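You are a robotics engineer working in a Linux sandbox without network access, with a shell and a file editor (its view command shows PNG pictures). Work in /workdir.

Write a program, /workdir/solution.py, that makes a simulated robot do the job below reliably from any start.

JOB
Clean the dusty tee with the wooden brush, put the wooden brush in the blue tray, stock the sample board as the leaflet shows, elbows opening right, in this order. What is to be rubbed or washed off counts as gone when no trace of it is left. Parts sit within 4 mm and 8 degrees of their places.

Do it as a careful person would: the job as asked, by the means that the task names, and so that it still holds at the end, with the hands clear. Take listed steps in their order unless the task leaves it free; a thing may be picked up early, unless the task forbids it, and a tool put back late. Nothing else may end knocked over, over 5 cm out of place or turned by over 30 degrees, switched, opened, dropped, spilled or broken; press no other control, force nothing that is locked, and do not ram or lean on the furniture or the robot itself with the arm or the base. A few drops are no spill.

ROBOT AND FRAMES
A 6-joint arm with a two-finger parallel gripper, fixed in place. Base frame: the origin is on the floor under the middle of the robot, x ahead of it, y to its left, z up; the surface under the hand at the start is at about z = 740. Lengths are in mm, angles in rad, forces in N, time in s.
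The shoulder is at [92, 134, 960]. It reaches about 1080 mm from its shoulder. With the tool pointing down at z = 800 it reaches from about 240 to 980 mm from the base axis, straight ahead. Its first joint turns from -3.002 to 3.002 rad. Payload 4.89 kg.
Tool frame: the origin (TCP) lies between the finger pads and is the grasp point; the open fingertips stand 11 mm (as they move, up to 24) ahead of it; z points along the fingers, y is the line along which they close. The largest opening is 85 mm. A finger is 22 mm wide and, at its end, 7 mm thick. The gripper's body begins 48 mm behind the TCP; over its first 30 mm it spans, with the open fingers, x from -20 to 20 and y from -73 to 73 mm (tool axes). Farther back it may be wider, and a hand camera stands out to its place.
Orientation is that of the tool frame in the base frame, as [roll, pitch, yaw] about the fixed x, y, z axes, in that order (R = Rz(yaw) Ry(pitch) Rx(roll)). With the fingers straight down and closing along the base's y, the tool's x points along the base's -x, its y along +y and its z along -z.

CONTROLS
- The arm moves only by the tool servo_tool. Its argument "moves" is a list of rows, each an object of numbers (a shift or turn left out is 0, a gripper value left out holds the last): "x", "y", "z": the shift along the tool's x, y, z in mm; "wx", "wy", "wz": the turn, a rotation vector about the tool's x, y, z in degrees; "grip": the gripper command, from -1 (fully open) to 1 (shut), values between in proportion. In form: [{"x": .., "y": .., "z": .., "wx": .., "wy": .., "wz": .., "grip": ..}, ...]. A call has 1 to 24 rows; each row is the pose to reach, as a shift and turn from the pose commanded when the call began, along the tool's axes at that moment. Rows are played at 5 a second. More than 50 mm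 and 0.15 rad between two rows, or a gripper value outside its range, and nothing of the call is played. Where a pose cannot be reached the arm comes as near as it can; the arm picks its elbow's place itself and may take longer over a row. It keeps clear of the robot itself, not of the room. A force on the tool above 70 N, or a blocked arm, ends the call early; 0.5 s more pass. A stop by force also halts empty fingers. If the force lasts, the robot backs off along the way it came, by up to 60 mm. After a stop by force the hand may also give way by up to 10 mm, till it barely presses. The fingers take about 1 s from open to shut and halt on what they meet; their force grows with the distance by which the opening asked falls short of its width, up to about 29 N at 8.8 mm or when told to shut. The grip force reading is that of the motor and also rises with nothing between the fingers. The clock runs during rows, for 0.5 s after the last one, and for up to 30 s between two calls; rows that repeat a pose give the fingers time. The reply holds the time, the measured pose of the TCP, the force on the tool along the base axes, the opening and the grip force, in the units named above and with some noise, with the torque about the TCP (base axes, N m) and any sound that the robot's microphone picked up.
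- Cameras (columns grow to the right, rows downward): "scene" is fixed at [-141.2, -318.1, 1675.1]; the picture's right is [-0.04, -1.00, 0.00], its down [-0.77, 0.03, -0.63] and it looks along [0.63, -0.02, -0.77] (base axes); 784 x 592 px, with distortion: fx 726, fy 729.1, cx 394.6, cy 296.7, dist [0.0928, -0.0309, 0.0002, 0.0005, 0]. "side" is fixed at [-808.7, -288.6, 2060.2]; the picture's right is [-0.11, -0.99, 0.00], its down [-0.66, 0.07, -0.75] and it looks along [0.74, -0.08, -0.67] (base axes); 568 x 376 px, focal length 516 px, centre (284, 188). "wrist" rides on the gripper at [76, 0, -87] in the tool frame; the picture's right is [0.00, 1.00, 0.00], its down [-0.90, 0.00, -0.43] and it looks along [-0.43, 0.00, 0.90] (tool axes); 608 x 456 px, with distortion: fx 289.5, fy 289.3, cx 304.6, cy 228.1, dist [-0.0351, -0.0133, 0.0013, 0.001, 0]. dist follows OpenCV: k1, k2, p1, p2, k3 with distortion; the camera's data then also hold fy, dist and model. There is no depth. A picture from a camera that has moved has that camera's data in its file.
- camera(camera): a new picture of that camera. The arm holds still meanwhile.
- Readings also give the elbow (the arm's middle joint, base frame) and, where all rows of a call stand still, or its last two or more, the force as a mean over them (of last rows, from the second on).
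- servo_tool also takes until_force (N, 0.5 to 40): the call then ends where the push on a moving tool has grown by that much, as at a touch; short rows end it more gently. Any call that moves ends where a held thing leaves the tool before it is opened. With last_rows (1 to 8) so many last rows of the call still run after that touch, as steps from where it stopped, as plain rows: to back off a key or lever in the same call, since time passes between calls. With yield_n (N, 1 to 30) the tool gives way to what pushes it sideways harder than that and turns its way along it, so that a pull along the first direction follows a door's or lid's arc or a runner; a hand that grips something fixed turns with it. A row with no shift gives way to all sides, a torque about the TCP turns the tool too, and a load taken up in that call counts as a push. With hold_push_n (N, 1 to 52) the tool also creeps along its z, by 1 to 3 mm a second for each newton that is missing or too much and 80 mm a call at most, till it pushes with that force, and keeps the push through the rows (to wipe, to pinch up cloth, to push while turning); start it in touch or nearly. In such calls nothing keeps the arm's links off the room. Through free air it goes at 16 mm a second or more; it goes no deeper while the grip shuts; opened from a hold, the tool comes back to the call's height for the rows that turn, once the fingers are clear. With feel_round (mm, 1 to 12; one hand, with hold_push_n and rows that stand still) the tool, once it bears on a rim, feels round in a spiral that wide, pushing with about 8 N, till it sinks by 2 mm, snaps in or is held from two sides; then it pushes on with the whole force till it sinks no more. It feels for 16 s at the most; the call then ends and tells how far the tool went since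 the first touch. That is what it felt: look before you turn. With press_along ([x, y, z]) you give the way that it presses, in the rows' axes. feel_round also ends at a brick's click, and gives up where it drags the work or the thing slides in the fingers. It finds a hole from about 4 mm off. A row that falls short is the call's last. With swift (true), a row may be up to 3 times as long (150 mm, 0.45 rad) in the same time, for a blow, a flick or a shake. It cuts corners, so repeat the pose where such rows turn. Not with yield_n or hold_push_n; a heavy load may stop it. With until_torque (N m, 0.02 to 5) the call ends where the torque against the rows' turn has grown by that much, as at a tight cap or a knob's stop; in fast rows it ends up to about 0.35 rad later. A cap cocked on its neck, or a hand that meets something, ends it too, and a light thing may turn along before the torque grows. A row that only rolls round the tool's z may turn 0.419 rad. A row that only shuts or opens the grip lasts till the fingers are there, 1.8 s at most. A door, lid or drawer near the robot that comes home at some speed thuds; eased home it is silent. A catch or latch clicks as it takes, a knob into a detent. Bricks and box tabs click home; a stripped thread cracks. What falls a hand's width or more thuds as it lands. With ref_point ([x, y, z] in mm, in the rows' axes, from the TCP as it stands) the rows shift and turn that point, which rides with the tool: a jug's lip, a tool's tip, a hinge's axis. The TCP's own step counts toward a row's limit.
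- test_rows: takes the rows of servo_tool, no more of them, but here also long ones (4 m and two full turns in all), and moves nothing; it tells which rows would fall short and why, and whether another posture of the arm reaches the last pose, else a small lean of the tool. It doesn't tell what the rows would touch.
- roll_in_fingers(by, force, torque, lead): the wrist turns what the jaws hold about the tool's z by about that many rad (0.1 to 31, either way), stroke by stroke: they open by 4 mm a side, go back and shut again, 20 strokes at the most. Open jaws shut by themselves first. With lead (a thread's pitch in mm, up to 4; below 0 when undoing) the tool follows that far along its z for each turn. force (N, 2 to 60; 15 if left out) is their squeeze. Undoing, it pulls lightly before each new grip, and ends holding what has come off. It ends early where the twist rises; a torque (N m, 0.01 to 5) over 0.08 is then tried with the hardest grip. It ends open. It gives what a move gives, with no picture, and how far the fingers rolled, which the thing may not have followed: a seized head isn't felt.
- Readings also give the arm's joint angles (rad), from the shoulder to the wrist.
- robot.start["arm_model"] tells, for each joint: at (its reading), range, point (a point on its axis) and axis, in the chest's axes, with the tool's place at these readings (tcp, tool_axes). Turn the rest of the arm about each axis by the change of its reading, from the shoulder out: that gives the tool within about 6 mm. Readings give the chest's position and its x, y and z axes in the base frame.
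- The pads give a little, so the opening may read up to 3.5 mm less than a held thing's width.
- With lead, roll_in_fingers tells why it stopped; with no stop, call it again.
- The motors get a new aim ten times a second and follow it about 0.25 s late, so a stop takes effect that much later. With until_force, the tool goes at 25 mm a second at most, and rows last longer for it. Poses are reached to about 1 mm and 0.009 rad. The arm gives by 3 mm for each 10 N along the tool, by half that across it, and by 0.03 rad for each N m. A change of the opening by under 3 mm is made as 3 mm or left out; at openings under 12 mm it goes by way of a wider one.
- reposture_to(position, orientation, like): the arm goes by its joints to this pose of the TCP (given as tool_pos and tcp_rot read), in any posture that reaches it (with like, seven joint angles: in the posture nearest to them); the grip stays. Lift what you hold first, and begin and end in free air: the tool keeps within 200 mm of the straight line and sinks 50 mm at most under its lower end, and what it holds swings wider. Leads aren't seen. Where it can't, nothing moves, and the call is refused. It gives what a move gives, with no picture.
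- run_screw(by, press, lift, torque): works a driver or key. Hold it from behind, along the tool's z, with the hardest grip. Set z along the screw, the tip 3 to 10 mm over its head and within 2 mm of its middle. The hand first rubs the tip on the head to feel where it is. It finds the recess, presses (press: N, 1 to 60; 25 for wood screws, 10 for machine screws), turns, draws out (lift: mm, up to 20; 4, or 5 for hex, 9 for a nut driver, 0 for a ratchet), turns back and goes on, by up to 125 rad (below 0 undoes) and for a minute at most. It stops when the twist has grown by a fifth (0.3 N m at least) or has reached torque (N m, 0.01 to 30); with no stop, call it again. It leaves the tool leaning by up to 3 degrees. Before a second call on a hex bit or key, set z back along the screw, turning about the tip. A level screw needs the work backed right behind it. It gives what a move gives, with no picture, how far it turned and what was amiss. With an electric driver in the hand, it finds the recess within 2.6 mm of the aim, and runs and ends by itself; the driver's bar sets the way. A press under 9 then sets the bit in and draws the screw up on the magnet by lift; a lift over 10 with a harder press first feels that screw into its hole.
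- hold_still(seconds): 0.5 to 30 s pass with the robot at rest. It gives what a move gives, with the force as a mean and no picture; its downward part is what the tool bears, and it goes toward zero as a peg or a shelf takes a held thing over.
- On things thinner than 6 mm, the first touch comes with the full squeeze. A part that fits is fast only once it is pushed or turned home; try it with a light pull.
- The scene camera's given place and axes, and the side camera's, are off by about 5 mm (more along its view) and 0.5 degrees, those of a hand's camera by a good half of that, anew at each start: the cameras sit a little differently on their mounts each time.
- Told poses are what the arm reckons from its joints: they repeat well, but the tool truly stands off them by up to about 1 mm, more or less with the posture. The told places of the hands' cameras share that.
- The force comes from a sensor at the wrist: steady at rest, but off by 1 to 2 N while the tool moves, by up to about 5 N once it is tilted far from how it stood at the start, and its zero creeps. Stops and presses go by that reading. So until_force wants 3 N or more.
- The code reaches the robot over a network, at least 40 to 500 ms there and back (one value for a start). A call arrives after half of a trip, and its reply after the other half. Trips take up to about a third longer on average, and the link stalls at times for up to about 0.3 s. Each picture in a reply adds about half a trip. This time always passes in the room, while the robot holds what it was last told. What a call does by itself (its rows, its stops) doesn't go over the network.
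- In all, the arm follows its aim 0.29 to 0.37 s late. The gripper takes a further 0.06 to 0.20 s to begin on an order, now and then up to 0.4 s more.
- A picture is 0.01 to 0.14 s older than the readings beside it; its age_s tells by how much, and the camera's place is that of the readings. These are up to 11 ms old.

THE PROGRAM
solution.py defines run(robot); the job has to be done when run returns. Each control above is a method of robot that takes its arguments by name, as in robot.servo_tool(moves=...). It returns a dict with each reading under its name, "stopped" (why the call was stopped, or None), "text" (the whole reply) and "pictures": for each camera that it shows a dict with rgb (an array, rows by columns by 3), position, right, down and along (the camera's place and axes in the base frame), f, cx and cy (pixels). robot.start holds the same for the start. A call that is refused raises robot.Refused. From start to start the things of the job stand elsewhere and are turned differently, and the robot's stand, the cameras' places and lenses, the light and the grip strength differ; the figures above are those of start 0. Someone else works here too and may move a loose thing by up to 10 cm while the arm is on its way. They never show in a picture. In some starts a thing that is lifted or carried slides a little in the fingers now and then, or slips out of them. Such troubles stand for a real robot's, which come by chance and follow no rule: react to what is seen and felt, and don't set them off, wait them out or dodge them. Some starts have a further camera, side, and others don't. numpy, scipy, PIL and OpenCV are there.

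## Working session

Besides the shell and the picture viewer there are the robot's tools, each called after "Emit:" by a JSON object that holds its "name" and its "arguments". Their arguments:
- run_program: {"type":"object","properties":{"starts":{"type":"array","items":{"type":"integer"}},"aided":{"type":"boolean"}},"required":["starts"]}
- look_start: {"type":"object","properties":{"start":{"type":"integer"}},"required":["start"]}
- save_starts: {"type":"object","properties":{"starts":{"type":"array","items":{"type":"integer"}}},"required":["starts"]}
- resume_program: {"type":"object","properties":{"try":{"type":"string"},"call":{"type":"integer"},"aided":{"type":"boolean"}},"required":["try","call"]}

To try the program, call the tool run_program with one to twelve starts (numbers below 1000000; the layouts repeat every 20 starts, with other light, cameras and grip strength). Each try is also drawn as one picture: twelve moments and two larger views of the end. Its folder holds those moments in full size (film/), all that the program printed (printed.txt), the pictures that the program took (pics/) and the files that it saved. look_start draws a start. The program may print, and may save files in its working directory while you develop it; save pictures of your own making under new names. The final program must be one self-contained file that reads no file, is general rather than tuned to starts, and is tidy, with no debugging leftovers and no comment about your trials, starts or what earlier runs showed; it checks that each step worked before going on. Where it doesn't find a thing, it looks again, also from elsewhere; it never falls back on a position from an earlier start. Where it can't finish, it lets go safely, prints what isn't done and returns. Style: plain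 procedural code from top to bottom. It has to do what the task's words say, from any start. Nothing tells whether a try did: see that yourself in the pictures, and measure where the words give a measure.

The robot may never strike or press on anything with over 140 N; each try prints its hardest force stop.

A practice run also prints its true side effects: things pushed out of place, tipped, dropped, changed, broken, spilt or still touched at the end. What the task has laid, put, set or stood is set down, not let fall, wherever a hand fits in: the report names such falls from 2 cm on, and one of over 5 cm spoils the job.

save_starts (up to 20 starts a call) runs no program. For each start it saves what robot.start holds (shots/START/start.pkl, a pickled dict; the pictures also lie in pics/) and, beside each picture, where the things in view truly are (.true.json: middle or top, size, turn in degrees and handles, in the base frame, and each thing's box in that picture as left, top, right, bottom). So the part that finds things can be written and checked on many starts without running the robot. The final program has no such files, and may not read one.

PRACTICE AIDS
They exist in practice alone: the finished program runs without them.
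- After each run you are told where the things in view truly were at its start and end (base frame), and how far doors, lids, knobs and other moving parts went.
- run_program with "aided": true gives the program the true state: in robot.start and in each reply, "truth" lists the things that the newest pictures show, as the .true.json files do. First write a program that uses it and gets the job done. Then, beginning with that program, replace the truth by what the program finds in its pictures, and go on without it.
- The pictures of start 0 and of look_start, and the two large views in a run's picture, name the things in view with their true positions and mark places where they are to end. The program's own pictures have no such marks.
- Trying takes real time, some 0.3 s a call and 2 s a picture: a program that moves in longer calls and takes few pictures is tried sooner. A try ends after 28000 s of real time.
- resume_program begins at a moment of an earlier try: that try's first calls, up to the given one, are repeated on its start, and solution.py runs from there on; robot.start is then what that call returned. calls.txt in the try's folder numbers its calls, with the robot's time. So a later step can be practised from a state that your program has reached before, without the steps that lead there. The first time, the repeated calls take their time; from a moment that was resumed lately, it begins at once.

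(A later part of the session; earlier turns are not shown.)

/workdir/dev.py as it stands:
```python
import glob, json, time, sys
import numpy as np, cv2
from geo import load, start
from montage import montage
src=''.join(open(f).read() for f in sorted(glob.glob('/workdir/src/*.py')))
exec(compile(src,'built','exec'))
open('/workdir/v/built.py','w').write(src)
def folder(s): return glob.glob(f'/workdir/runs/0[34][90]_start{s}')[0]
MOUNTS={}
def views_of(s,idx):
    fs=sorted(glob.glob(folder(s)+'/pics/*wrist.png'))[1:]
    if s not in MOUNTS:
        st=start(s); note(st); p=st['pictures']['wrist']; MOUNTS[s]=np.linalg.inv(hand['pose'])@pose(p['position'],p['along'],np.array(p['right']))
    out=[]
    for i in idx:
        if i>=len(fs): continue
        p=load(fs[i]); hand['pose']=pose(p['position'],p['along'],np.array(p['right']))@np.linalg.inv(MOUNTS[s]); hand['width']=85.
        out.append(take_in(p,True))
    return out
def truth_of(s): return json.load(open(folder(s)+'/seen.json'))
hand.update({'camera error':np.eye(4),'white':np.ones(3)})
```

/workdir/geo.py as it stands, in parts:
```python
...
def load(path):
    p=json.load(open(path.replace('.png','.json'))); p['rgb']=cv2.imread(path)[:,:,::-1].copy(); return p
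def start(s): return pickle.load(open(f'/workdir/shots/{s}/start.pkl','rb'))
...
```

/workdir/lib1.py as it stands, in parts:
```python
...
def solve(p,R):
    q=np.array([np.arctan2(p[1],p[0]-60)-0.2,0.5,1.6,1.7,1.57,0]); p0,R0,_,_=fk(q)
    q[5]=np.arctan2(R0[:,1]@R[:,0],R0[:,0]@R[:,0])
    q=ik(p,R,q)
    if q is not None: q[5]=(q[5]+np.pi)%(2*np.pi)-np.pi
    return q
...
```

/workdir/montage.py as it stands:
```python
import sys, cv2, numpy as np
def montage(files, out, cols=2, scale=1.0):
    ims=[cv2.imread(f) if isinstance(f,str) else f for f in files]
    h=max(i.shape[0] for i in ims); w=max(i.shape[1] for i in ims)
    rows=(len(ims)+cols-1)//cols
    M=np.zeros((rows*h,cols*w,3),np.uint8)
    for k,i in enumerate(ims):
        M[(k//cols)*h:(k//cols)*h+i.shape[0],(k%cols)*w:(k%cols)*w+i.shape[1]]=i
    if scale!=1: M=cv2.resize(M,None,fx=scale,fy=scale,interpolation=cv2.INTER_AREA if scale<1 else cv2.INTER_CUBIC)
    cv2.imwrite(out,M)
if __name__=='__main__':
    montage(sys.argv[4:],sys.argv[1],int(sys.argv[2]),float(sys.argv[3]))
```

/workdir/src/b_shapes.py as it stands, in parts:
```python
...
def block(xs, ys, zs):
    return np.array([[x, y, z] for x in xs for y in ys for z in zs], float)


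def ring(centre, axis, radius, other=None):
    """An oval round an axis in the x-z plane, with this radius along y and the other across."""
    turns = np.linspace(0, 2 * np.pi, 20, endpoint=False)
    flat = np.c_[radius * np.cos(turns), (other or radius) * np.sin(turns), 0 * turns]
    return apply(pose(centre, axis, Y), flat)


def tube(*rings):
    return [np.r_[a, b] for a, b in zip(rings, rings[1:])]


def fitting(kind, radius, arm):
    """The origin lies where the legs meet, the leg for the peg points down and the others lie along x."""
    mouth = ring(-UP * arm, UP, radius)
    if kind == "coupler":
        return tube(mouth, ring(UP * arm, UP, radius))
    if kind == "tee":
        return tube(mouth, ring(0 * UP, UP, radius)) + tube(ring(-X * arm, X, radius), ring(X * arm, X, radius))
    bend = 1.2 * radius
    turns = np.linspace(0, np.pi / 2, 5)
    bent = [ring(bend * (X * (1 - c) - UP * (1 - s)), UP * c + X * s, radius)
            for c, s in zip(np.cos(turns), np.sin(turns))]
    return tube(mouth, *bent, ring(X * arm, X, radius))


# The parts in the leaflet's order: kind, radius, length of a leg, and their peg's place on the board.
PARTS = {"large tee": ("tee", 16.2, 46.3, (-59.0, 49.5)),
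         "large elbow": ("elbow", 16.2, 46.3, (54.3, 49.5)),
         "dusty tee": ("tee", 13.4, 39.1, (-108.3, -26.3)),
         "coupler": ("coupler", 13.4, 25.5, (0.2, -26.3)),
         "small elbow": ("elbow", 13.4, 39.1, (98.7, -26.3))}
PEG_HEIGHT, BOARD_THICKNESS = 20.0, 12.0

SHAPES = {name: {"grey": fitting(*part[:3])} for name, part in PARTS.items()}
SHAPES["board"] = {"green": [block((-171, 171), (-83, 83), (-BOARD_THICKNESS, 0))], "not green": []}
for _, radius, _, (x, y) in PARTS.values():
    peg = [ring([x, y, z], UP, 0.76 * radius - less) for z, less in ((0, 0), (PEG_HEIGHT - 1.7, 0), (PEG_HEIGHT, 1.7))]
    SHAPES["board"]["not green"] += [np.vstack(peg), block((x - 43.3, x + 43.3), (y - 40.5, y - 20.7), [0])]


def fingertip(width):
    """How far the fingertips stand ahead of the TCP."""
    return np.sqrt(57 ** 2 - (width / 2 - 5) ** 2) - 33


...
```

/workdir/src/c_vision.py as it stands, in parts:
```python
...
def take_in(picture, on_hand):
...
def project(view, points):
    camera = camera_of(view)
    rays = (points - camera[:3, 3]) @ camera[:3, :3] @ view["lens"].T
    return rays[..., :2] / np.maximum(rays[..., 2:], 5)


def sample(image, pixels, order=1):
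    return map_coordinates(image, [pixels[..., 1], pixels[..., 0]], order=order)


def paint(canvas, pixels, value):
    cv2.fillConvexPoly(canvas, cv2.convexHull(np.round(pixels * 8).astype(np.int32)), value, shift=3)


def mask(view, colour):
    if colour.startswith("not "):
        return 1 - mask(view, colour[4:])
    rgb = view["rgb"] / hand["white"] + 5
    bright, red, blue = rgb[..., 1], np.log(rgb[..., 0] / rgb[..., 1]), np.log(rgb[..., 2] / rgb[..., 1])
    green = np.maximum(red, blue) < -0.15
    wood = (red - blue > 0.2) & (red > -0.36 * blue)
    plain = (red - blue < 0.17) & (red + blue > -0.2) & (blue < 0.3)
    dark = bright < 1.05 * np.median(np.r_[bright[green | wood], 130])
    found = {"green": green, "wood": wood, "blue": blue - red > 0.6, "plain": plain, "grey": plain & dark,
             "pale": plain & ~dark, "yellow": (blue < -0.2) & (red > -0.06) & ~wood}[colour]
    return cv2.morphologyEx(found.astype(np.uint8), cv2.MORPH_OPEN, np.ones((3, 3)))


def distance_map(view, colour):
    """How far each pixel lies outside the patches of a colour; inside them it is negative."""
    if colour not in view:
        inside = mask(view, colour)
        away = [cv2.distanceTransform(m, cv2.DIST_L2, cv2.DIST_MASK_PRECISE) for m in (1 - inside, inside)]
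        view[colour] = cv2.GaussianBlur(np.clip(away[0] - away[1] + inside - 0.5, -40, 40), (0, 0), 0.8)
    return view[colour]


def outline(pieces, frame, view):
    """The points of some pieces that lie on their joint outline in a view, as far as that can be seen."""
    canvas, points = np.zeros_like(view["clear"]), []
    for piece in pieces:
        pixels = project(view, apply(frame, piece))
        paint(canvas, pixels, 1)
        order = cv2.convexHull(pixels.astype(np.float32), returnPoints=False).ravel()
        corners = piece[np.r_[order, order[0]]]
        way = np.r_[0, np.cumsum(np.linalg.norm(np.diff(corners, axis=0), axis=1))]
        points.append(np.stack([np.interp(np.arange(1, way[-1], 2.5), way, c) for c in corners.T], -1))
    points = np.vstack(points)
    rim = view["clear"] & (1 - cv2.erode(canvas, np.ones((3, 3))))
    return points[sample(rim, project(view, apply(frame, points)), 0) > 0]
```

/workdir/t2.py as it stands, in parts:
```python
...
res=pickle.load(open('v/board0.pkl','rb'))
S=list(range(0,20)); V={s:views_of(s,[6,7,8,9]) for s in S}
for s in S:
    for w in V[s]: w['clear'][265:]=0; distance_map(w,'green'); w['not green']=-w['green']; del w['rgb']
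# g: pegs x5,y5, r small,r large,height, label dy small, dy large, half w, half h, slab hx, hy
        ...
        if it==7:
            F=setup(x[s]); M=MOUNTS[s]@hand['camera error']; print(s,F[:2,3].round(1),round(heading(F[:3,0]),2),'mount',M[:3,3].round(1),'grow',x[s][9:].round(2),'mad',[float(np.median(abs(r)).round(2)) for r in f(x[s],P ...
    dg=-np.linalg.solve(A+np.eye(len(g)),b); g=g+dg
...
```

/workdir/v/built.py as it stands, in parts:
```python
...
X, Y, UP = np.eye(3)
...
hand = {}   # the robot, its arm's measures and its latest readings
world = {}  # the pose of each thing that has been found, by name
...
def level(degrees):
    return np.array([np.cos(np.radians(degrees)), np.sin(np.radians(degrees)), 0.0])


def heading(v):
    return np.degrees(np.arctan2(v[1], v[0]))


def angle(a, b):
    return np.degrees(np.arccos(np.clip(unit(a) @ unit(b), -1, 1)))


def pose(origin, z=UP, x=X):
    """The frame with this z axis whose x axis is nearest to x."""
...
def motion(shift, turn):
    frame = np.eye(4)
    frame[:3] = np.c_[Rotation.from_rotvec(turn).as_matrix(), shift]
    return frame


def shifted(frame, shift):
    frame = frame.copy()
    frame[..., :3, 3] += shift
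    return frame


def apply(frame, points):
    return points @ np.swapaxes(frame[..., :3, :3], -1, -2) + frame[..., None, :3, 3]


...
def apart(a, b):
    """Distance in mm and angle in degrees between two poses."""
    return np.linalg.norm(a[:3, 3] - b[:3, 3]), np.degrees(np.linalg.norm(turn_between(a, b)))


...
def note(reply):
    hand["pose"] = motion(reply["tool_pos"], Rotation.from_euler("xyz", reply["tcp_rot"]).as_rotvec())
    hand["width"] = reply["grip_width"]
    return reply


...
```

View /workdir/v/a.png

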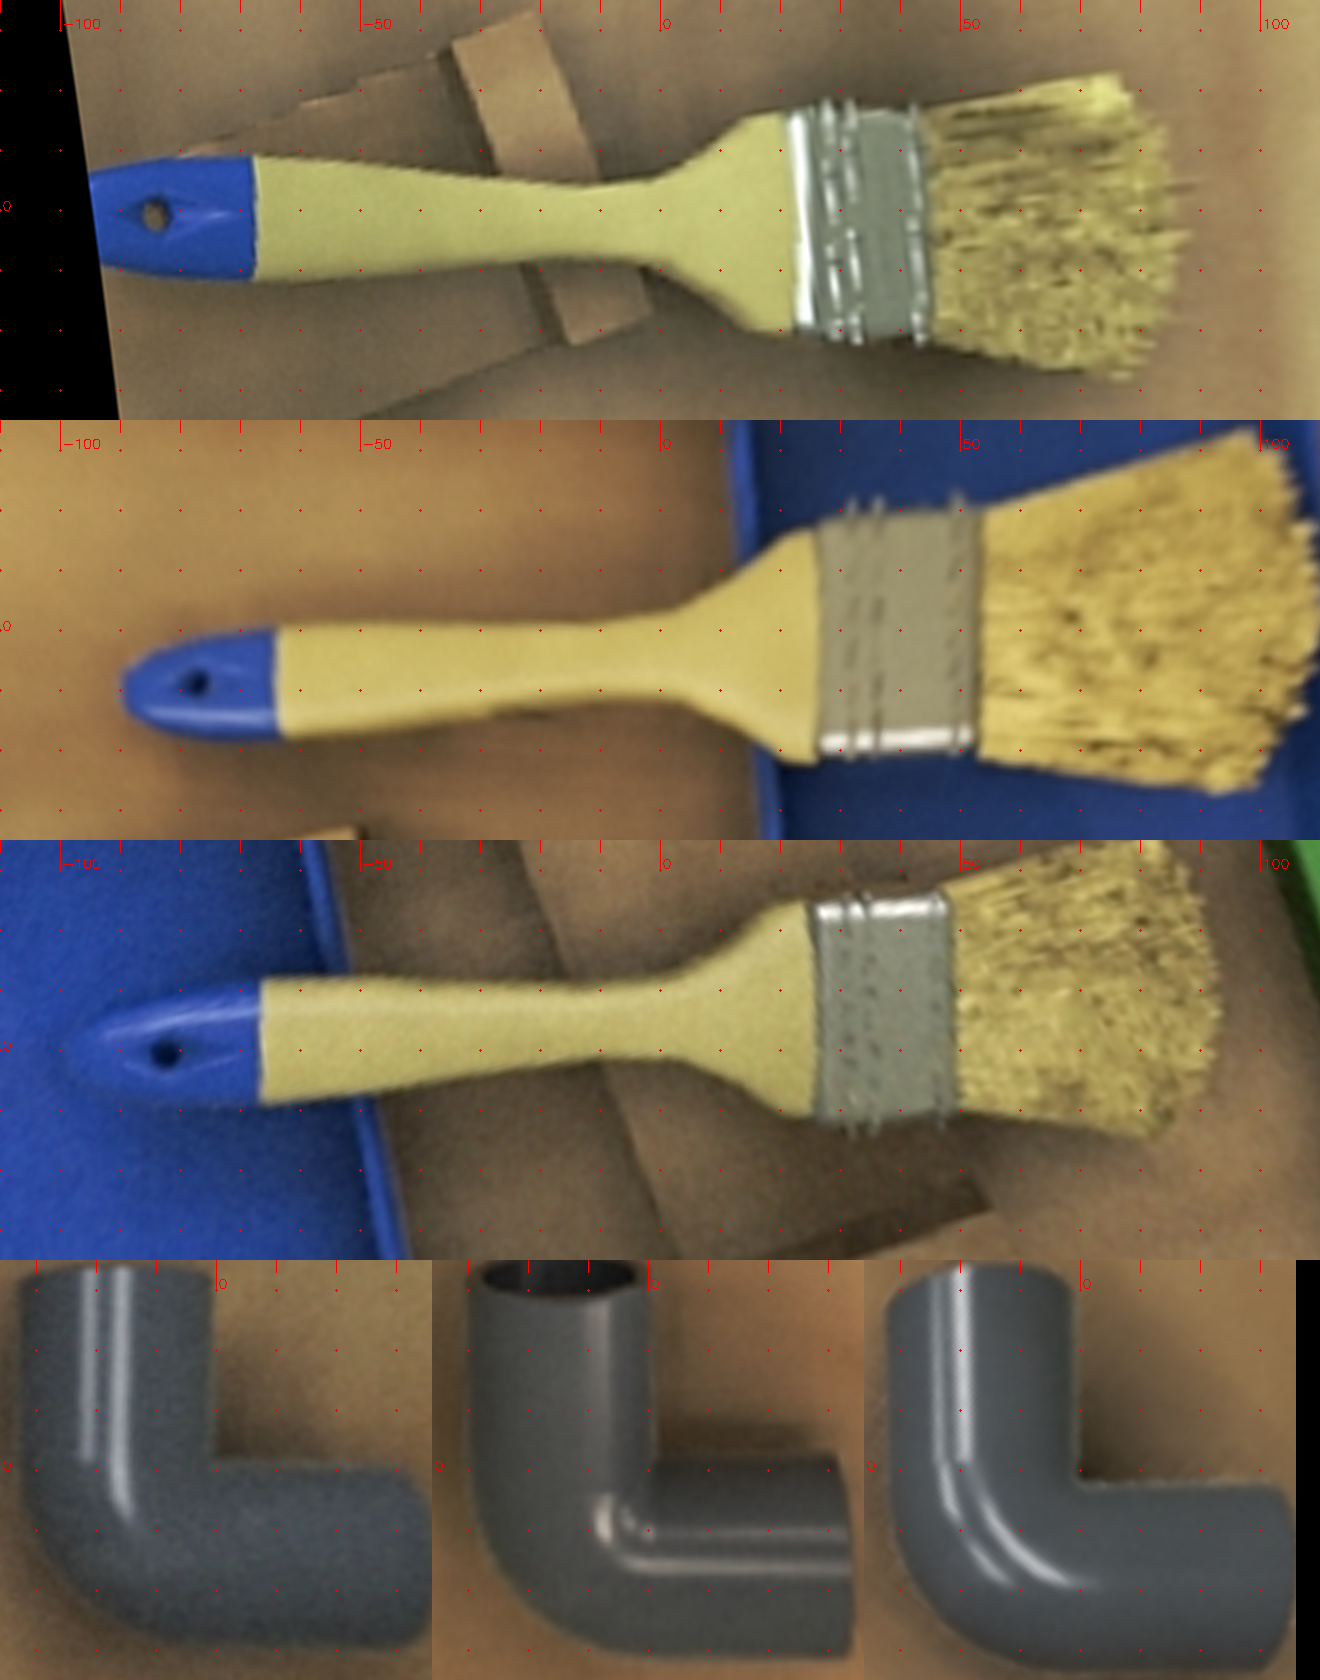

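```bash
cd /workdir && python - <<'E'
s=open('src/b_shapes.py').read()
s=s.replace('''    bend = 1.2 * radius
    turns = np.linspace(0, np.pi / 2, 5)
    bent = [ring(bend * (X * (1 - c) - UP * (1 - s)), UP * c + X * s, radius)
            for c, s in zip(np.cos(turns), np.sin(turns))]
    return tube(mouth, *bent, ring(X * arm, X, radius))
''','''    bend = [ring(radius * (X * (1 - np.cos(a)) - UP * (1 - np.sin(a))), UP * np.cos(a) + X * np.sin(a), radius)
            for a in np.linspace(0, np.pi / 2, 6)]
    return [np.r_[mouth, bend[0]], np.vstack(bend), np.r_[bend[-1], ring(X * arm, X, radius)]]
''').replace('{"grey": fitting','{"plain": fitting')
s=s.replace('''

def fingertip''','''
# The brush lies in its x-y plane with the bristles toward x.
SHAPES["brush"] = {colour: tube(*[ring(X * x, X, wide, thick) for x, wide, thick in profile]) for colour, profile in (
    ("yellow", ((-65, 9.8, 4.8), (-45, 8.8, 4.8), (-12, 6.2, 4.5), (0, 6.8, 4.5), (8, 11, 5), (18, 17, 5.5), (25, 18, 5.5))),
    ("blue", ((-97, 3, 2), (-88, 7.5, 4), (-76, 9.6, 4.8), (-65, 9.8, 4.8))),
    (None, ((25, 19, 6), (50, 19, 6), (97, 25, 6))))}
SHAPES["tray"] = {"blue": [np.vstack([ring([x, y, z], UP, 12) for x, y, z in block((-118, 118), (-38, 38), (0, 20))])]}
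# The leaflet's origin is the middle of its lower edge, and it leans toward y.
SHAPES["leaflet"] = {"plain": [np.array([[x, 0.454 * up, 0.891 * up] for x in (-210, 210) for up in (0, 297)])]}


def fingertip''')
open('src/b_shapes.py','w').write(s)
s=open('src/c_vision.py').read()
s=s[:s.index('def mask(')]+'''def mask(view, colour):
    if colour.startswith("not "):
        return 1 - mask(view, colour[4:])
    if colour not in view:
        rgb = view["rgb"] / hand["white"] + 5
        red, blue = np.log(rgb[..., 0] / rgb[..., 1]), np.log(rgb[..., 2] / rgb[..., 1])
        found = {"green": np.maximum(red, blue) < -0.15, "blue": blue - red > 0.6,
                 "plain": (red - blue < 0.17) & (red + blue > -0.2) & (blue < 0.3),
                 "yellow": (blue < -0.2) & (red > -0.06) & (red < -0.36 * blue)}[colour]
        view[colour] = cv2.morphologyEx(found.astype(np.uint8), cv2.MORPH_OPEN, np.ones((3, 3)))
    return view[colour]


def distance_map(view, colour):
    """How far each pixel lies outside the patches of a colour; inside them it is negative."""
    inside = mask(view, colour)
    away = [cv2.distanceTransform(m, cv2.DIST_L2, cv2.DIST_MASK_PRECISE) for m in (1 - inside, inside)]
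    return cv2.GaussianBlur(np.clip(away[0] - away[1] + inside - 0.5, -40, 40), (0, 0), 0.8)


def silhouette(pieces, frame, view):
    canvas = np.zeros_like(view["clear"])
    for piece in pieces:
        paint(canvas, project(view, apply(frame, piece)), 1)
    return canvas


def usable(view, name, colour):
    """The pixels that neither the hand nor a like-coloured other thing takes up."""
    taken = np.zeros_like(view["clear"])
    for other, frame in world.items():
        for shade, pieces in SHAPES[other].items():
            if other != name and (shade == colour or colour == "plain" and shade in (None, "not green")):
                taken |= silhouette(pieces, frame, view)
    return view["clear"] & (1 - cv2.dilate(taken, np.ones((5, 5))))


def outline(pieces, frame, view, allowed):
    """The points of some pieces that lie on their joint outline in a view, within the allowed pixels."""
    points = []
    for piece in pieces:
        order = cv2.convexHull(project(view, apply(frame, piece)).astype(np.float32), returnPoints=False).ravel()
        corners = piece[np.r_[order, order[0]]]
        way = np.r_[0, np.cumsum(np.linalg.norm(np.diff(corners, axis=0), axis=1))]
        points.append(np.stack([np.interp(np.arange(1, way[-1], 2.5), way, c) for c in corners.T], -1))
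    points = np.vstack(points)
    rim = allowed & (1 - cv2.erode(silhouette(pieces, frame, view), np.ones((3, 3))))
    return points[sample(rim, project(view, apply(frame, points)), 0) > 0]


def fit(name, frame, views, stiffness=(0.02,) * 6, calibrate=False):
    """Fits a thing's outline to the views, and with calibrate the hand camera's place too.

    The stiffness holds back the shifts along x, y, z and the turns about them. Returns the pose,
    the share of the outline that matches and how much outline was in view.
    """
    layers = [(view, pieces, usable(view, name, colour), distance_map(view, colour), index)
              for index, (colour, pieces) in enumerate(SHAPES[name].items()) if colour for view in views]
    stiffness = np.r_[stiffness, [3.0] * 3, [3.0] * 6 * calibrate]
    state, error = np.zeros(len(stiffness)), hand["camera error"]

    def placed(state):
        if calibrate:
            hand["camera error"] = error @ motion(state[9:12], state[12:] / 400)
        return shifted(motion(state[:3], state[3:6] / 50) @ shifted(frame, -frame[:3, 3]), frame[:3, 3])

    def misfit(state):
        now = placed(state)
        return np.concatenate([sample(distance, project(view, apply(now, points))) - state[6 + index]
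                               for (view, _, _, distance, index), points in zip(layers, marks)])

    for scale in (6, 6, 5, 4, 3, 2, 2, 1.5, 1, 1, 0.7, 0.7):
        marks = [outline(pieces, placed(state), view, allowed) for view, pieces, allowed, *_ in layers]
        errors = misfit(state)
        slopes = np.stack([misfit(state + 0.1 * step) - errors for step in np.eye(len(state))], 1) * 10
        weighted = slopes / (1 + (errors / scale) ** 2)[:, None]
        hold = stiffness * scale ** 2
        hold[6:9] *= scale ** 3
        state -= np.linalg.solve(weighted.T @ slopes + np.diag(hold), weighted.T @ errors + hold * state)
    errors = misfit(state)
    return placed(state), (np.abs(errors) < 1.5).sum() / max(len(errors), 1), len(errors)


def search(name, views, height, centre, half, lie=np.eye(4), cell=3.0):
    """Slides and turns a thing's footprint over a level square. Returns the best match's pose and score."""
    steps = np.arange(-half, half, cell)
    grid = np.stack(np.meshgrid(steps + centre[0], steps + centre[1], [height]), -1)[:, :, 0]
    layers = []
    for colour, pieces in SHAPES[name].items():
        if colour:
            votes, count = np.zeros((2, *grid.shape[:2]), np.float32)
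            for view in views:
                allowed, pixels = usable(view, name, colour).astype(np.float32), project(view, grid).astype(np.float32)
                votes += cv2.remap(allowed * (2.0 * mask(view, colour) - 1).astype(np.float32), pixels, None, 1)
                count += cv2.remap(allowed, pixels, None, 1)
            layers.append((votes / np.maximum(count, 1), pieces))
    middle = int(max(np.linalg.norm(piece, axis=1).max() for _, pieces in layers for piece in pieces) / cell) + 5
    best = None, -1
    for yaw in range(0, 360, 6 if middle * cell > 80 else 12):
        turned, scores = pose(0 * UP, UP, level(yaw)) @ lie, 0
        for votes, pieces in layers:
            inside = np.zeros((2 * middle + 1,) * 2, np.uint8)
            for piece in pieces:
                paint(inside, apply(turned, piece)[:, :2] / cell + middle, 1)
            around = cv2.dilate(inside, np.ones((7, 7))) - inside
            weights = (inside / inside.sum() - around / around.sum()) / 2 / len(layers)
            scores = scores + cv2.filter2D(votes, -1, weights, borderType=cv2.BORDER_CONSTANT)
        if scores.max() > best[1]:
            best = shifted(turned, grid.reshape(-1, 3)[scores.argmax()]), scores.max()
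    return best
'''
open('src/c_vision.py','w').write(s)
E
cat >> dev.py <<'E'
def draw(views,things=None,out='v/a.png',cols=4,scale=.8):
    ims=[]
    for v in views:
        im=np.clip(v['rgb'][:,:,::-1],0,255).astype(np.uint8).copy()
        for n,F in (things or world).items():
            for c,p in SHAPES[n].items():
                for q in project(v,apply(F,outline(p,F,v,np.ones_like(v['clear'])))): cv2.circle(im,(int(round(q[0])),int(round(q[1]))),0,(0,0,255),-1)
        ims.append(im)
    if out: montage(ims,out,cols,scale)
    return ims
def start_views(s):
    st=start(s); note(st); return [take_in(p,k=='wrist') for k,p in st['pictures'].items()]
def true_part(name,T):
    t=T[{'large tee':'large sample tee','large elbow':'large sample elbow','dusty tee':'dusty tee','coupler':'small sample coupler','small elbow':'small sample elbow'}[name]]
    return np.array(t['centre']),t['yaw']
def bbox_centre(name,F):
    P=np.vstack([q for p in SHAPES[name].values() for q in p]); return apply(F,(P.min(0)+P.max(0))[None]/2)[0]
E
cat > t1.py <<'E'
from dev import *
import pickle
res=pickle.load(open('v/board0.pkl','rb'))
for s in range(20):
    world.clear(); hand.update({'camera error':np.eye(4),'white':np.ones(3)})
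    t=time.time(); F,sc=search('board',start_views(s),752,[400,0],1000,cell=6); t1=time.time()-t
    vs=views_of(s,[6,7,8,9]); G,sc2=search('board',vs[:1],752,F[:3,3],250)
    H,q,n=fit('board',G,vs,(0,0,1e6,1e6,1e6,0),True)
    print(s,np.round(apart(F,res[s][0])),round(sc,2),np.round(apart(G,res[s][0])),round(sc2,2),np.round(apart(H,res[s][0]),1),round(q,2),n,hand['camera error'][:3,3].round(1),round(t1,1),round(time.time()-t,1))
E
python t1.py
```

```text
0 [3. 3.] 0.49 [4. 3.] 0.64 [0.9 0.3] 0.96 3763 [-2.5 -0.2  1.3] 1.2 1.7
1 [4. 3.] 0.44 [3. 3.] 0.48 [0.6 0.2] 0.96 3735 [-0.5  0.1  8.1] 1.1 1.7
2 [2. 3.] 0.52 [4. 3.] 0.55 [1.  0.1] 0.95 3665 [0.3 0.6 8.6] 1.1 1.6
3 [2. 3.] 0.35 [1. 3.] 0.59 [0.7 0.1] 0.99 3745 [-0.2 -0.8  2.2] 1.1 1.6
4 [9. 3.] 0.42 [2. 3.] 0.62 [0.9 0. ] 0.96 3764 [-0.4 -1.1  0.3] 1.1 1.6
5 [4. 3.] 0.53 [1. 3.] 0.56 [1.  0.1] 0.94 3721 [ 2.1 -1.8  5.1] 1.1 1.7
6 [7. 3.] 0.47 [4. 3.] 0.57 [0.9 0.1] 0.95 3727 [-0.6 -0.7  2.5] 1.1 1.7
7 [4. 3.] 0.57 [1. 3.] 0.64 [1.1 0. ] 0.97 3765 [-0.2 -0.5 -1.5] 1.2 1.8
8 [4. 3.] 0.35 [6. 3.] 0.57 [0.7 0.1] 0.97 3690 [-0.6  2.6 -0.1] 1.2 1.7
9 [4. 3.] 0.39 [4. 3.] 0.55 [0.8 0. ] 0.95 3608 [0.5 0.6 1.7] 1.2 1.7
10 [3. 3.] 0.43 [5. 3.] 0.61 [0.4 0. ] 0.99 3757 [-0.1  1.6  4.1] 1.1 1.7
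11 [4. 3.] 0.47 [2. 3.] 0.6 [0.8 0.1] 0.97 3782 [-1.5 -2.2  0.4] 1.1 1.7
12 [4. 3.] 0.56 [2. 3.] 0.6 [1. 0.] 0.95 3763 [ 0.  -2.3  2. ] 1.2 1.8
13 [4. 3.] 0.52 [3. 3.] 0.65 [0.8 0.3] 0.97 3752 [ 0.7 -0.8  3.4] 1.2 1.8
14 [5. 3.] 0.56 [1. 3.] 0.63 [0.9 0.3] 0.96 3763 [-1.3 -1.   1.9] 1.2 1.8
15 [3. 3.] 0.52 [4. 3.] 0.62 [1.1 0.2] 0.96 3735 [ 2.9 -2.  -0.3] 1.2 1.8
16 [3. 3.] 0.48 [4. 3.] 0.58 [0.6 0.2] 0.99 3753 [0.6 1.7 3.3] 1.1 1.7
17 [8. 3.] 0.55 [4. 3.] 0.6 [0.7 0.2] 0.95 3753 [ 3.3 -3.   5.2] 1.2 1.8
18 [7. 3.] 0.49 [1. 3.] 0.6 [1.1 0. ] 0.9 3741 [-0.  -1.2  1.4] 1.1 1.7
19 [3. 3.] 0.49 [3. 3.] 0.6 [0.8 0.2] 0.97 3772 [ 0.8 -1.9  2.2] 1.1 1.7
```

```bash
cd /workdir && sed -e 's/views_of(s,\[6,7,8,9\])/views_of(s,range(22))/' -e "s/w\['clear'\]\[265:\]=0; distance_map(w,'green'); w\['not green'\]=-w\['green'\]; del w\['rgb'\]/w['green']=distance_map(w,'green'); w['not green']=-w['green']; del w['rgb']/" -e 's/S=list(range(0,20))/S=list(range(0,20,2))+[1,17]/' -e "s/\[float(np.median(abs(r)).round(2)) for r in f(x\[s\],Ps\[0\],True)\]/np.median(abs(e)).round(2),hand['camera error'][:3,3].round(1)/" t2.py > t3.py && time python t3.py
```

```text
0 [ 626.9 -416.2] -135.04 mount [ 76.2  -3.7 -89. ] grow [-0.11  0.75  1.27] mad 0.28 [-2.7  1.  -2.1]
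2 [ 697.5 -274.5] -135.02 mount [ 73.4  -0.5 -83.2] grow [0.28 0.26 1.58] mad 0.28 [-0.2  1.7  5.1]
4 [ 627.6 -414.9] -134.99 mount [ 78.4  -0.4 -89.5] grow [-0.42  0.84  0.89] mad 0.32 [-0.1  0.2 -3.2]
6 [ 732.6 -380.7] -135.04 mount [ 77.8  -1.4 -87.9] grow [-0.32  0.81  0.86] mad 0.32 [-1.2 -0.  -1.4]
8 [ 734.1 -309.5] -135.03 mount [ 74.7   0.1 -91.7] grow [-0.13  0.54  1.18] mad 0.26 [-0.3  3.9 -4.1]
10 [ 663.5 -238.2] -135.01 mount [ 72.7   1.2 -87.2] grow [-0.4   0.92  0.8 ] mad 0.29 [0.3 2.9 0.8]
12 [ 663.3 -451.9] -135.03 mount [ 77.8  -0.3 -87.6] grow [-0.22  0.69  1.25] mad 0.29 [ 0.5 -1.3 -1.7]
14 [ 591.5 -380.1] -135.04 mount [ 78.   -1.2 -88.3] grow [-0.54  0.87  0.85] mad 0.28 [-1.3 -0.1 -1.7]
16 [ 699.3 -344.1] -135.04 mount [ 73.6   1.4 -88.2] grow [-0.48  0.89  0.67] mad 0.27 [ 0.8  2.8 -0.3]
18 [ 593.8 -379.4] -134.96 mount [ 76.2   0.5 -88.8] grow [-0.09  0.7   1.3 ] mad 0.3 [-0.   0.1 -2.1]
1 [ 699.1 -415.3] -135.01 mount [ 72.6  -0.3 -83.1] grow [-0.62  0.98  0.47] mad 0.27 [-0.7  1.   4.6]
17 [ 698.4 -344.3] -135.01 mount [ 77.9   3.9 -84.1] grow [-0.12  0.65  1.16] mad 0.28 [ 3.2 -2.1  1.5]
[-5.9910e+01  5.5030e+01 -1.1000e+02  1.3000e-01  1.0015e+02  5.0090e+01
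  5.0100e+01 -2.6920e+01 -2.6890e+01 -2.6880e+01  1.1190e+01  1.3170e+01
  1.9940e+01  3.1080e+01  3.1080e+01  4.4040e+01  1.0140e+01  1.7444e+02
  8.4780e+01  1.0000e+00]
real	0m21.384s
user	0m30.764s
sys	0m1.899s
```

```bash
cd /workdir && python - <<'E'
s=open('src/b_shapes.py').read()
s=s.replace('(-59.0, 49.5)','(-60, 50)').replace('(54.3, 49.5)','(55, 50)').replace('(-108.3, -26.3)','(-110, -27)').replace('(0.2, -26.3)','(0, -27)').replace('(98.7, -26.3)','(100, -27)')
s=s.replace('block((-171, 171), (-83, 83)','block((-175, 175), (-85, 85)').replace('block((x - 43.3, x + 43.3), (y - 40.5, y - 20.7), [0])','block((x - 44, x + 44), (y - 41, y - 21), [0])').replace('- 1.7, 0), (PEG_HEIGHT, 1.7)','- 1, 0), (PEG_HEIGHT, 1)')
open('src/b_shapes.py','w').write(s)
E
cat > t1.py <<'E'
from dev import *
import pickle
LYING=pose(0*UP,Y,X)
def balance(views):
    colours=[]
    for view in views:
        c=view['rgb'][silhouette(SHAPES['board']['not green'],world['board'],view)&view['clear']>0]
        colours.append(c[(c.max(1)<245)&(c.max(1)>110)])
    c=np.vstack(colours); hand['white']=np.median(c/c[:,1:2],0)
    for v in views:
        for k in ('green','blue','plain','yellow'): v.pop(k,None)
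out={}
for s in range(20):
    world.clear(); hand.update({'camera error':np.eye(4),'white':np.ones(3)}); T=truth_of(s); t=time.time()
    F,sc=search('board',start_views(s),752,[400,0],1000,cell=6)
    vs=views_of(s,range(10)); G,sc2=search('board',vs,752,F[:3,3],250)
    world['board'],q,n=fit('board',G,vs,(0,0,1e6,1e6,1e6,0),True); balance(vs); B=world['board'][:3,3]
    line=f'{s} '
    FLAT=(0,0,1e6,1e6,1e6,0)
    F,sc=search('leaflet',vs,740,B+world['board'][:3,1]*200,400,cell=4); G,q,n=fit('leaflet',F,vs,FLAT); world['leaflet']=G
    tl=T['sample board leaflet']; d=(np.array(tl['centre'])-G[:3,3])@G[:3,:3]; line+=f"leaf {sc:.2f} {q:.2f} {d[:2].round()} {(heading(G[:3,0])-tl['yaw']+180)%360-180:.0f}|"
    F,sc=search('tray',vs,750,B,700,cell=4); F[2,3]=740; G,q,n=fit('tray',F,vs,FLAT); world['tray']=G
    line+=f"tray {sc:.2f} {q:.2f} {np.linalg.norm(G[:2,3]-T['blue tray']['centre'][:2]):.1f}|"
    F,sc=search('brush',vs,762,B,700); G,q,n=fit('brush',F,vs); world['brush']=G; tb=T['wooden brush']
    line+=f"brush {sc:.2f} {q:.2f} {((G[:3,3]-tb['centre'])@G[:3,:3]).round()} {angle(G[:3,2],UP):.0f}/{tb['tilt']}|"
    for name in ('large tee','large elbow','dusty tee','small elbow','coupler'):
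        F,sc=search(name,vs,740+PARTS[name][1],B,700,LYING); G,q,n=fit(name,F,vs); world[name]=G; c,y=true_part(name,T)
        line+=f" {sc:.2f} {q:.2f} {np.linalg.norm(bbox_centre(name,G)-c):.1f},"
    print(line,round(time.time()-t)); out[s]=(dict(world),hand['camera error'],hand['white'])
pickle.dump(out,open('v/worlds.pkl','wb'))
E
python t1.py
```

```text
0 leaf 0.33 0.29 [  78. -354.] -47|tray 0.78 0.83 1.6|brush 0.35 0.80 [-1.  0.  0.] 16/21| 0.77 0.83 1.7, 0.85 0.84 2.0, 0.82 0.87 1.2, 0.84 0.91 1.6, 0.84 0.87 1.4, 6
1 leaf 0.39 0.18 [-0. 29.] -177|tray 0.82 0.78 0.5|brush 0.62 0.79 [-0.  0.  1.] 2/1| 0.76 0.72 4.1, 0.79 0.78 2.7, 0.82 0.82 1.2, 0.83 0.91 2.2, 0.80 0.86 1.8, 6
2 leaf 0.27 0.66 [ -47. -355.] 0|tray 0.75 0.87 2.0|brush 0.51 0.90 [-0. -1.  0.] 12/11| 0.76 0.86 2.4, 0.85 0.88 1.5, 0.84 0.95 1.1, 0.84 0.93 0.7, 0.83 0.92 1.3, 6
3 leaf 0.30 0.13 [-157.  292.] -167|tray 0.80 0.80 1.0|brush 0.36 0.98 [ 0. -0.  3.] 10/10| 0.80 0.76 3.0, 0.82 0.79 2.0, 0.81 0.87 1.6, 0.82 0.89 2.1, 0.78 0.88 1.2, 6
4 leaf 0.34 0.08 [ -31. -282.] 54|tray 0.83 0.94 0.9|brush 0.45 0.81 [ 0.  1. -0.] 10/7| 0.73 0.49 527.2, 0.82 0.88 1.5, 0.57 0.33 449.8, 0.63 0.55 194.9, 0.64 0.79 943.9, 6
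5 leaf 0.31 0.15 [-46. 321.] 129|tray 0.79 0.79 0.9|brush 0.39 0.77 [ 1.  1. -1.] 24/31| 0.75 0.84 1.7, 0.83 0.76 0.9, 0.86 0.90 0.9, 0.80 0.88 2.3, 0.83 0.86 1.1, 6
6 leaf 0.27 0.23 [102. 213.] -96|tray 0.80 0.81 1.8|brush 0.68 0.83 [ 0. -1. -1.] 10/9| 0.78 0.78 4.1, 0.83 0.82 1.9, 0.87 0.88 2.3, 0.81 0.89 2.0, 0.79 0.86 1.9, 6
7 leaf 0.32 0.62 [-106.   95.] 0|tray 0.78 0.88 0.9|brush 0.75 0.86 [-0. -2.  1.] 7/6| 0.79 0.86 1.2, 0.82 0.90 1.5, 0.83 0.94 1.4, 0.86 0.92 1.5, 0.86 0.88 1.2, 6
8 leaf 0.31 0.13 [ 25. 349.] -133|tray 0.81 0.79 0.2|brush 0.42 0.93 [0. 0. 1.] 6/8| 0.74 0.92 0.6, 0.84 0.83 1.5, 0.83 0.89 1.0, 0.86 0.88 0.9, 0.84 0.93 0.7, 6
9 leaf 0.27 0.11 [ -58. -219.] 52|tray 0.82 0.82 0.6|brush 0.76 0.83 [-0. -1.  0.] 7/14| 0.77 0.88 2.0, 0.82 0.84 1.4, 0.83 0.93 0.5, 0.84 0.89 2.8, 0.80 0.86 1.7, 6
10 leaf 0.30 0.10 [  6. 100.] -168|tray 0.68 0.76 0.2|brush 0.56 0.85 [ 1. -1.  2.] 13/11| 0.75 0.81 2.2, 0.80 0.78 1.8, 0.81 0.82 1.7, 0.77 0.86 2.1, 0.73 0.88 1.4, 6
11 leaf 0.36 0.25 [121. 288.] -112|tray 0.81 0.94 0.8|brush 0.43 0.78 [-1. -0.  1.] 12/7| 0.76 0.84 1.7, 0.81 0.80 1.5, 0.83 0.91 0.4, 0.81 0.92 1.9, 0.80 0.85 0.9, 6
12 leaf 0.34 0.15 [-109.  350.] 123|tray 0.81 0.85 2.3|brush 0.43 0.96 [ 0. -0.  1.] 1/0| 0.71 0.81 2.9, 0.85 0.85 1.0, 0.87 0.84 0.8, 0.79 0.88 1.3, 0.83 0.93 1.4, 6
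13 leaf 0.34 0.17 [-132.  420.] -141|tray 0.83 0.85 0.9|brush 0.31 0.29 [-75. 326.  46.] 10/37| 0.81 0.83 1.4, 0.85 0.82 2.0, 0.81 0.88 0.6, 0.83 0.88 1.8, 0.82 0.90 1.4, 6
14 leaf 0.35 0.11 [ -57. -175.] 41|tray 0.76 0.79 1.2|brush 0.52 0.95 [-1. -0. -1.] 2/3| 0.80 0.85 2.7, 0.81 0.84 1.4, 0.85 0.87 1.2, 0.83 0.89 1.5, 0.82 0.84 1.1, 6
15 leaf 0.32 0.08 [ 154. -299.] 26|tray 0.77 0.84 1.7|brush 0.38 0.87 [-1.  1.  0.] 2/1| 0.70 0.79 1.4, 0.85 0.82 0.7, 0.79 0.80 1.4, 0.80 0.90 1.7, 0.82 0.82 1.3, 6
16 leaf 0.32 0.18 [-46. 306.] 132|tray 0.73 0.80 0.9|brush 0.73 0.83 [-1.  0.  0.] 3/2| 0.76 0.78 2.0, 0.82 0.83 1.7, 0.87 0.87 2.1, 0.78 0.84 2.8, 0.80 0.82 2.1, 7
17 leaf 0.35 0.52 [-297.  124.] 179|tray 0.79 0.88 0.8|brush 0.65 0.88 [ 1.  0. -1.] 6/3| 0.74 0.79 1.2, 0.84 0.87 1.4, 0.80 0.88 1.6, 0.85 0.98 1.5, 0.84 0.89 1.8, 7
18 leaf 0.35 0.14 [-227.  311.] -164|tray 0.84 0.83 1.5|brush 0.68 0.86 [-0.  1. -0.] 2/1| 0.74 0.85 2.0, 0.83 0.83 1.8, 0.83 0.89 1.3, 0.72 0.88 2.8, 0.85 0.95 1.3, 7
19 leaf 0.33 0.11 [104. 329.] -113|tray 0.84 0.81 0.2|brush 0.40 0.88 [0. 0. 1.] 7/3| 0.72 0.79 1.7, 0.84 0.78 1.5, 0.84 0.86 1.1, 0.81 0.93 1.6, 0.82 0.88 0.4, 7
```

```bash
cd /workdir && cat > t2.py <<'E'
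from dev import *
import pickle
W=pickle.load(open('v/worlds.pkl','rb')); ims=[]
for s,col,h in ((4,'plain',740),(1,'plain',740),(13,'plain',740),(13,'yellow',762)):
    w,hand['camera error'],hand['white']=W[s]; world.clear(); world['board']=w['board']; vs=views_of(s,range(10))
    st=np.arange(-700,700,1.5); grid=apply(w['board'],np.stack(np.meshgrid(st,-st[150:-150],[h-752]),-1)[:,:,0]); votes,count=np.zeros((2,*grid.shape[:2]),np.float32)
    for view in vs:
        allowed, pixels = usable(view, 'x', col).astype(np.float32), project(view, grid).astype(np.float32)
        votes += cv2.remap(allowed * (2.0 * mask(view, col) - 1).astype(np.float32), pixels, None, 1); count += cv2.remap(allowed, pixels, None, 1)
    ims.append((127+127*votes/np.maximum(count,1)).astype(np.uint8)[...,None].repeat(3,2))
montage(ims,'v/a.png',2)
E
python t2.py
```

```text
(no output)
```

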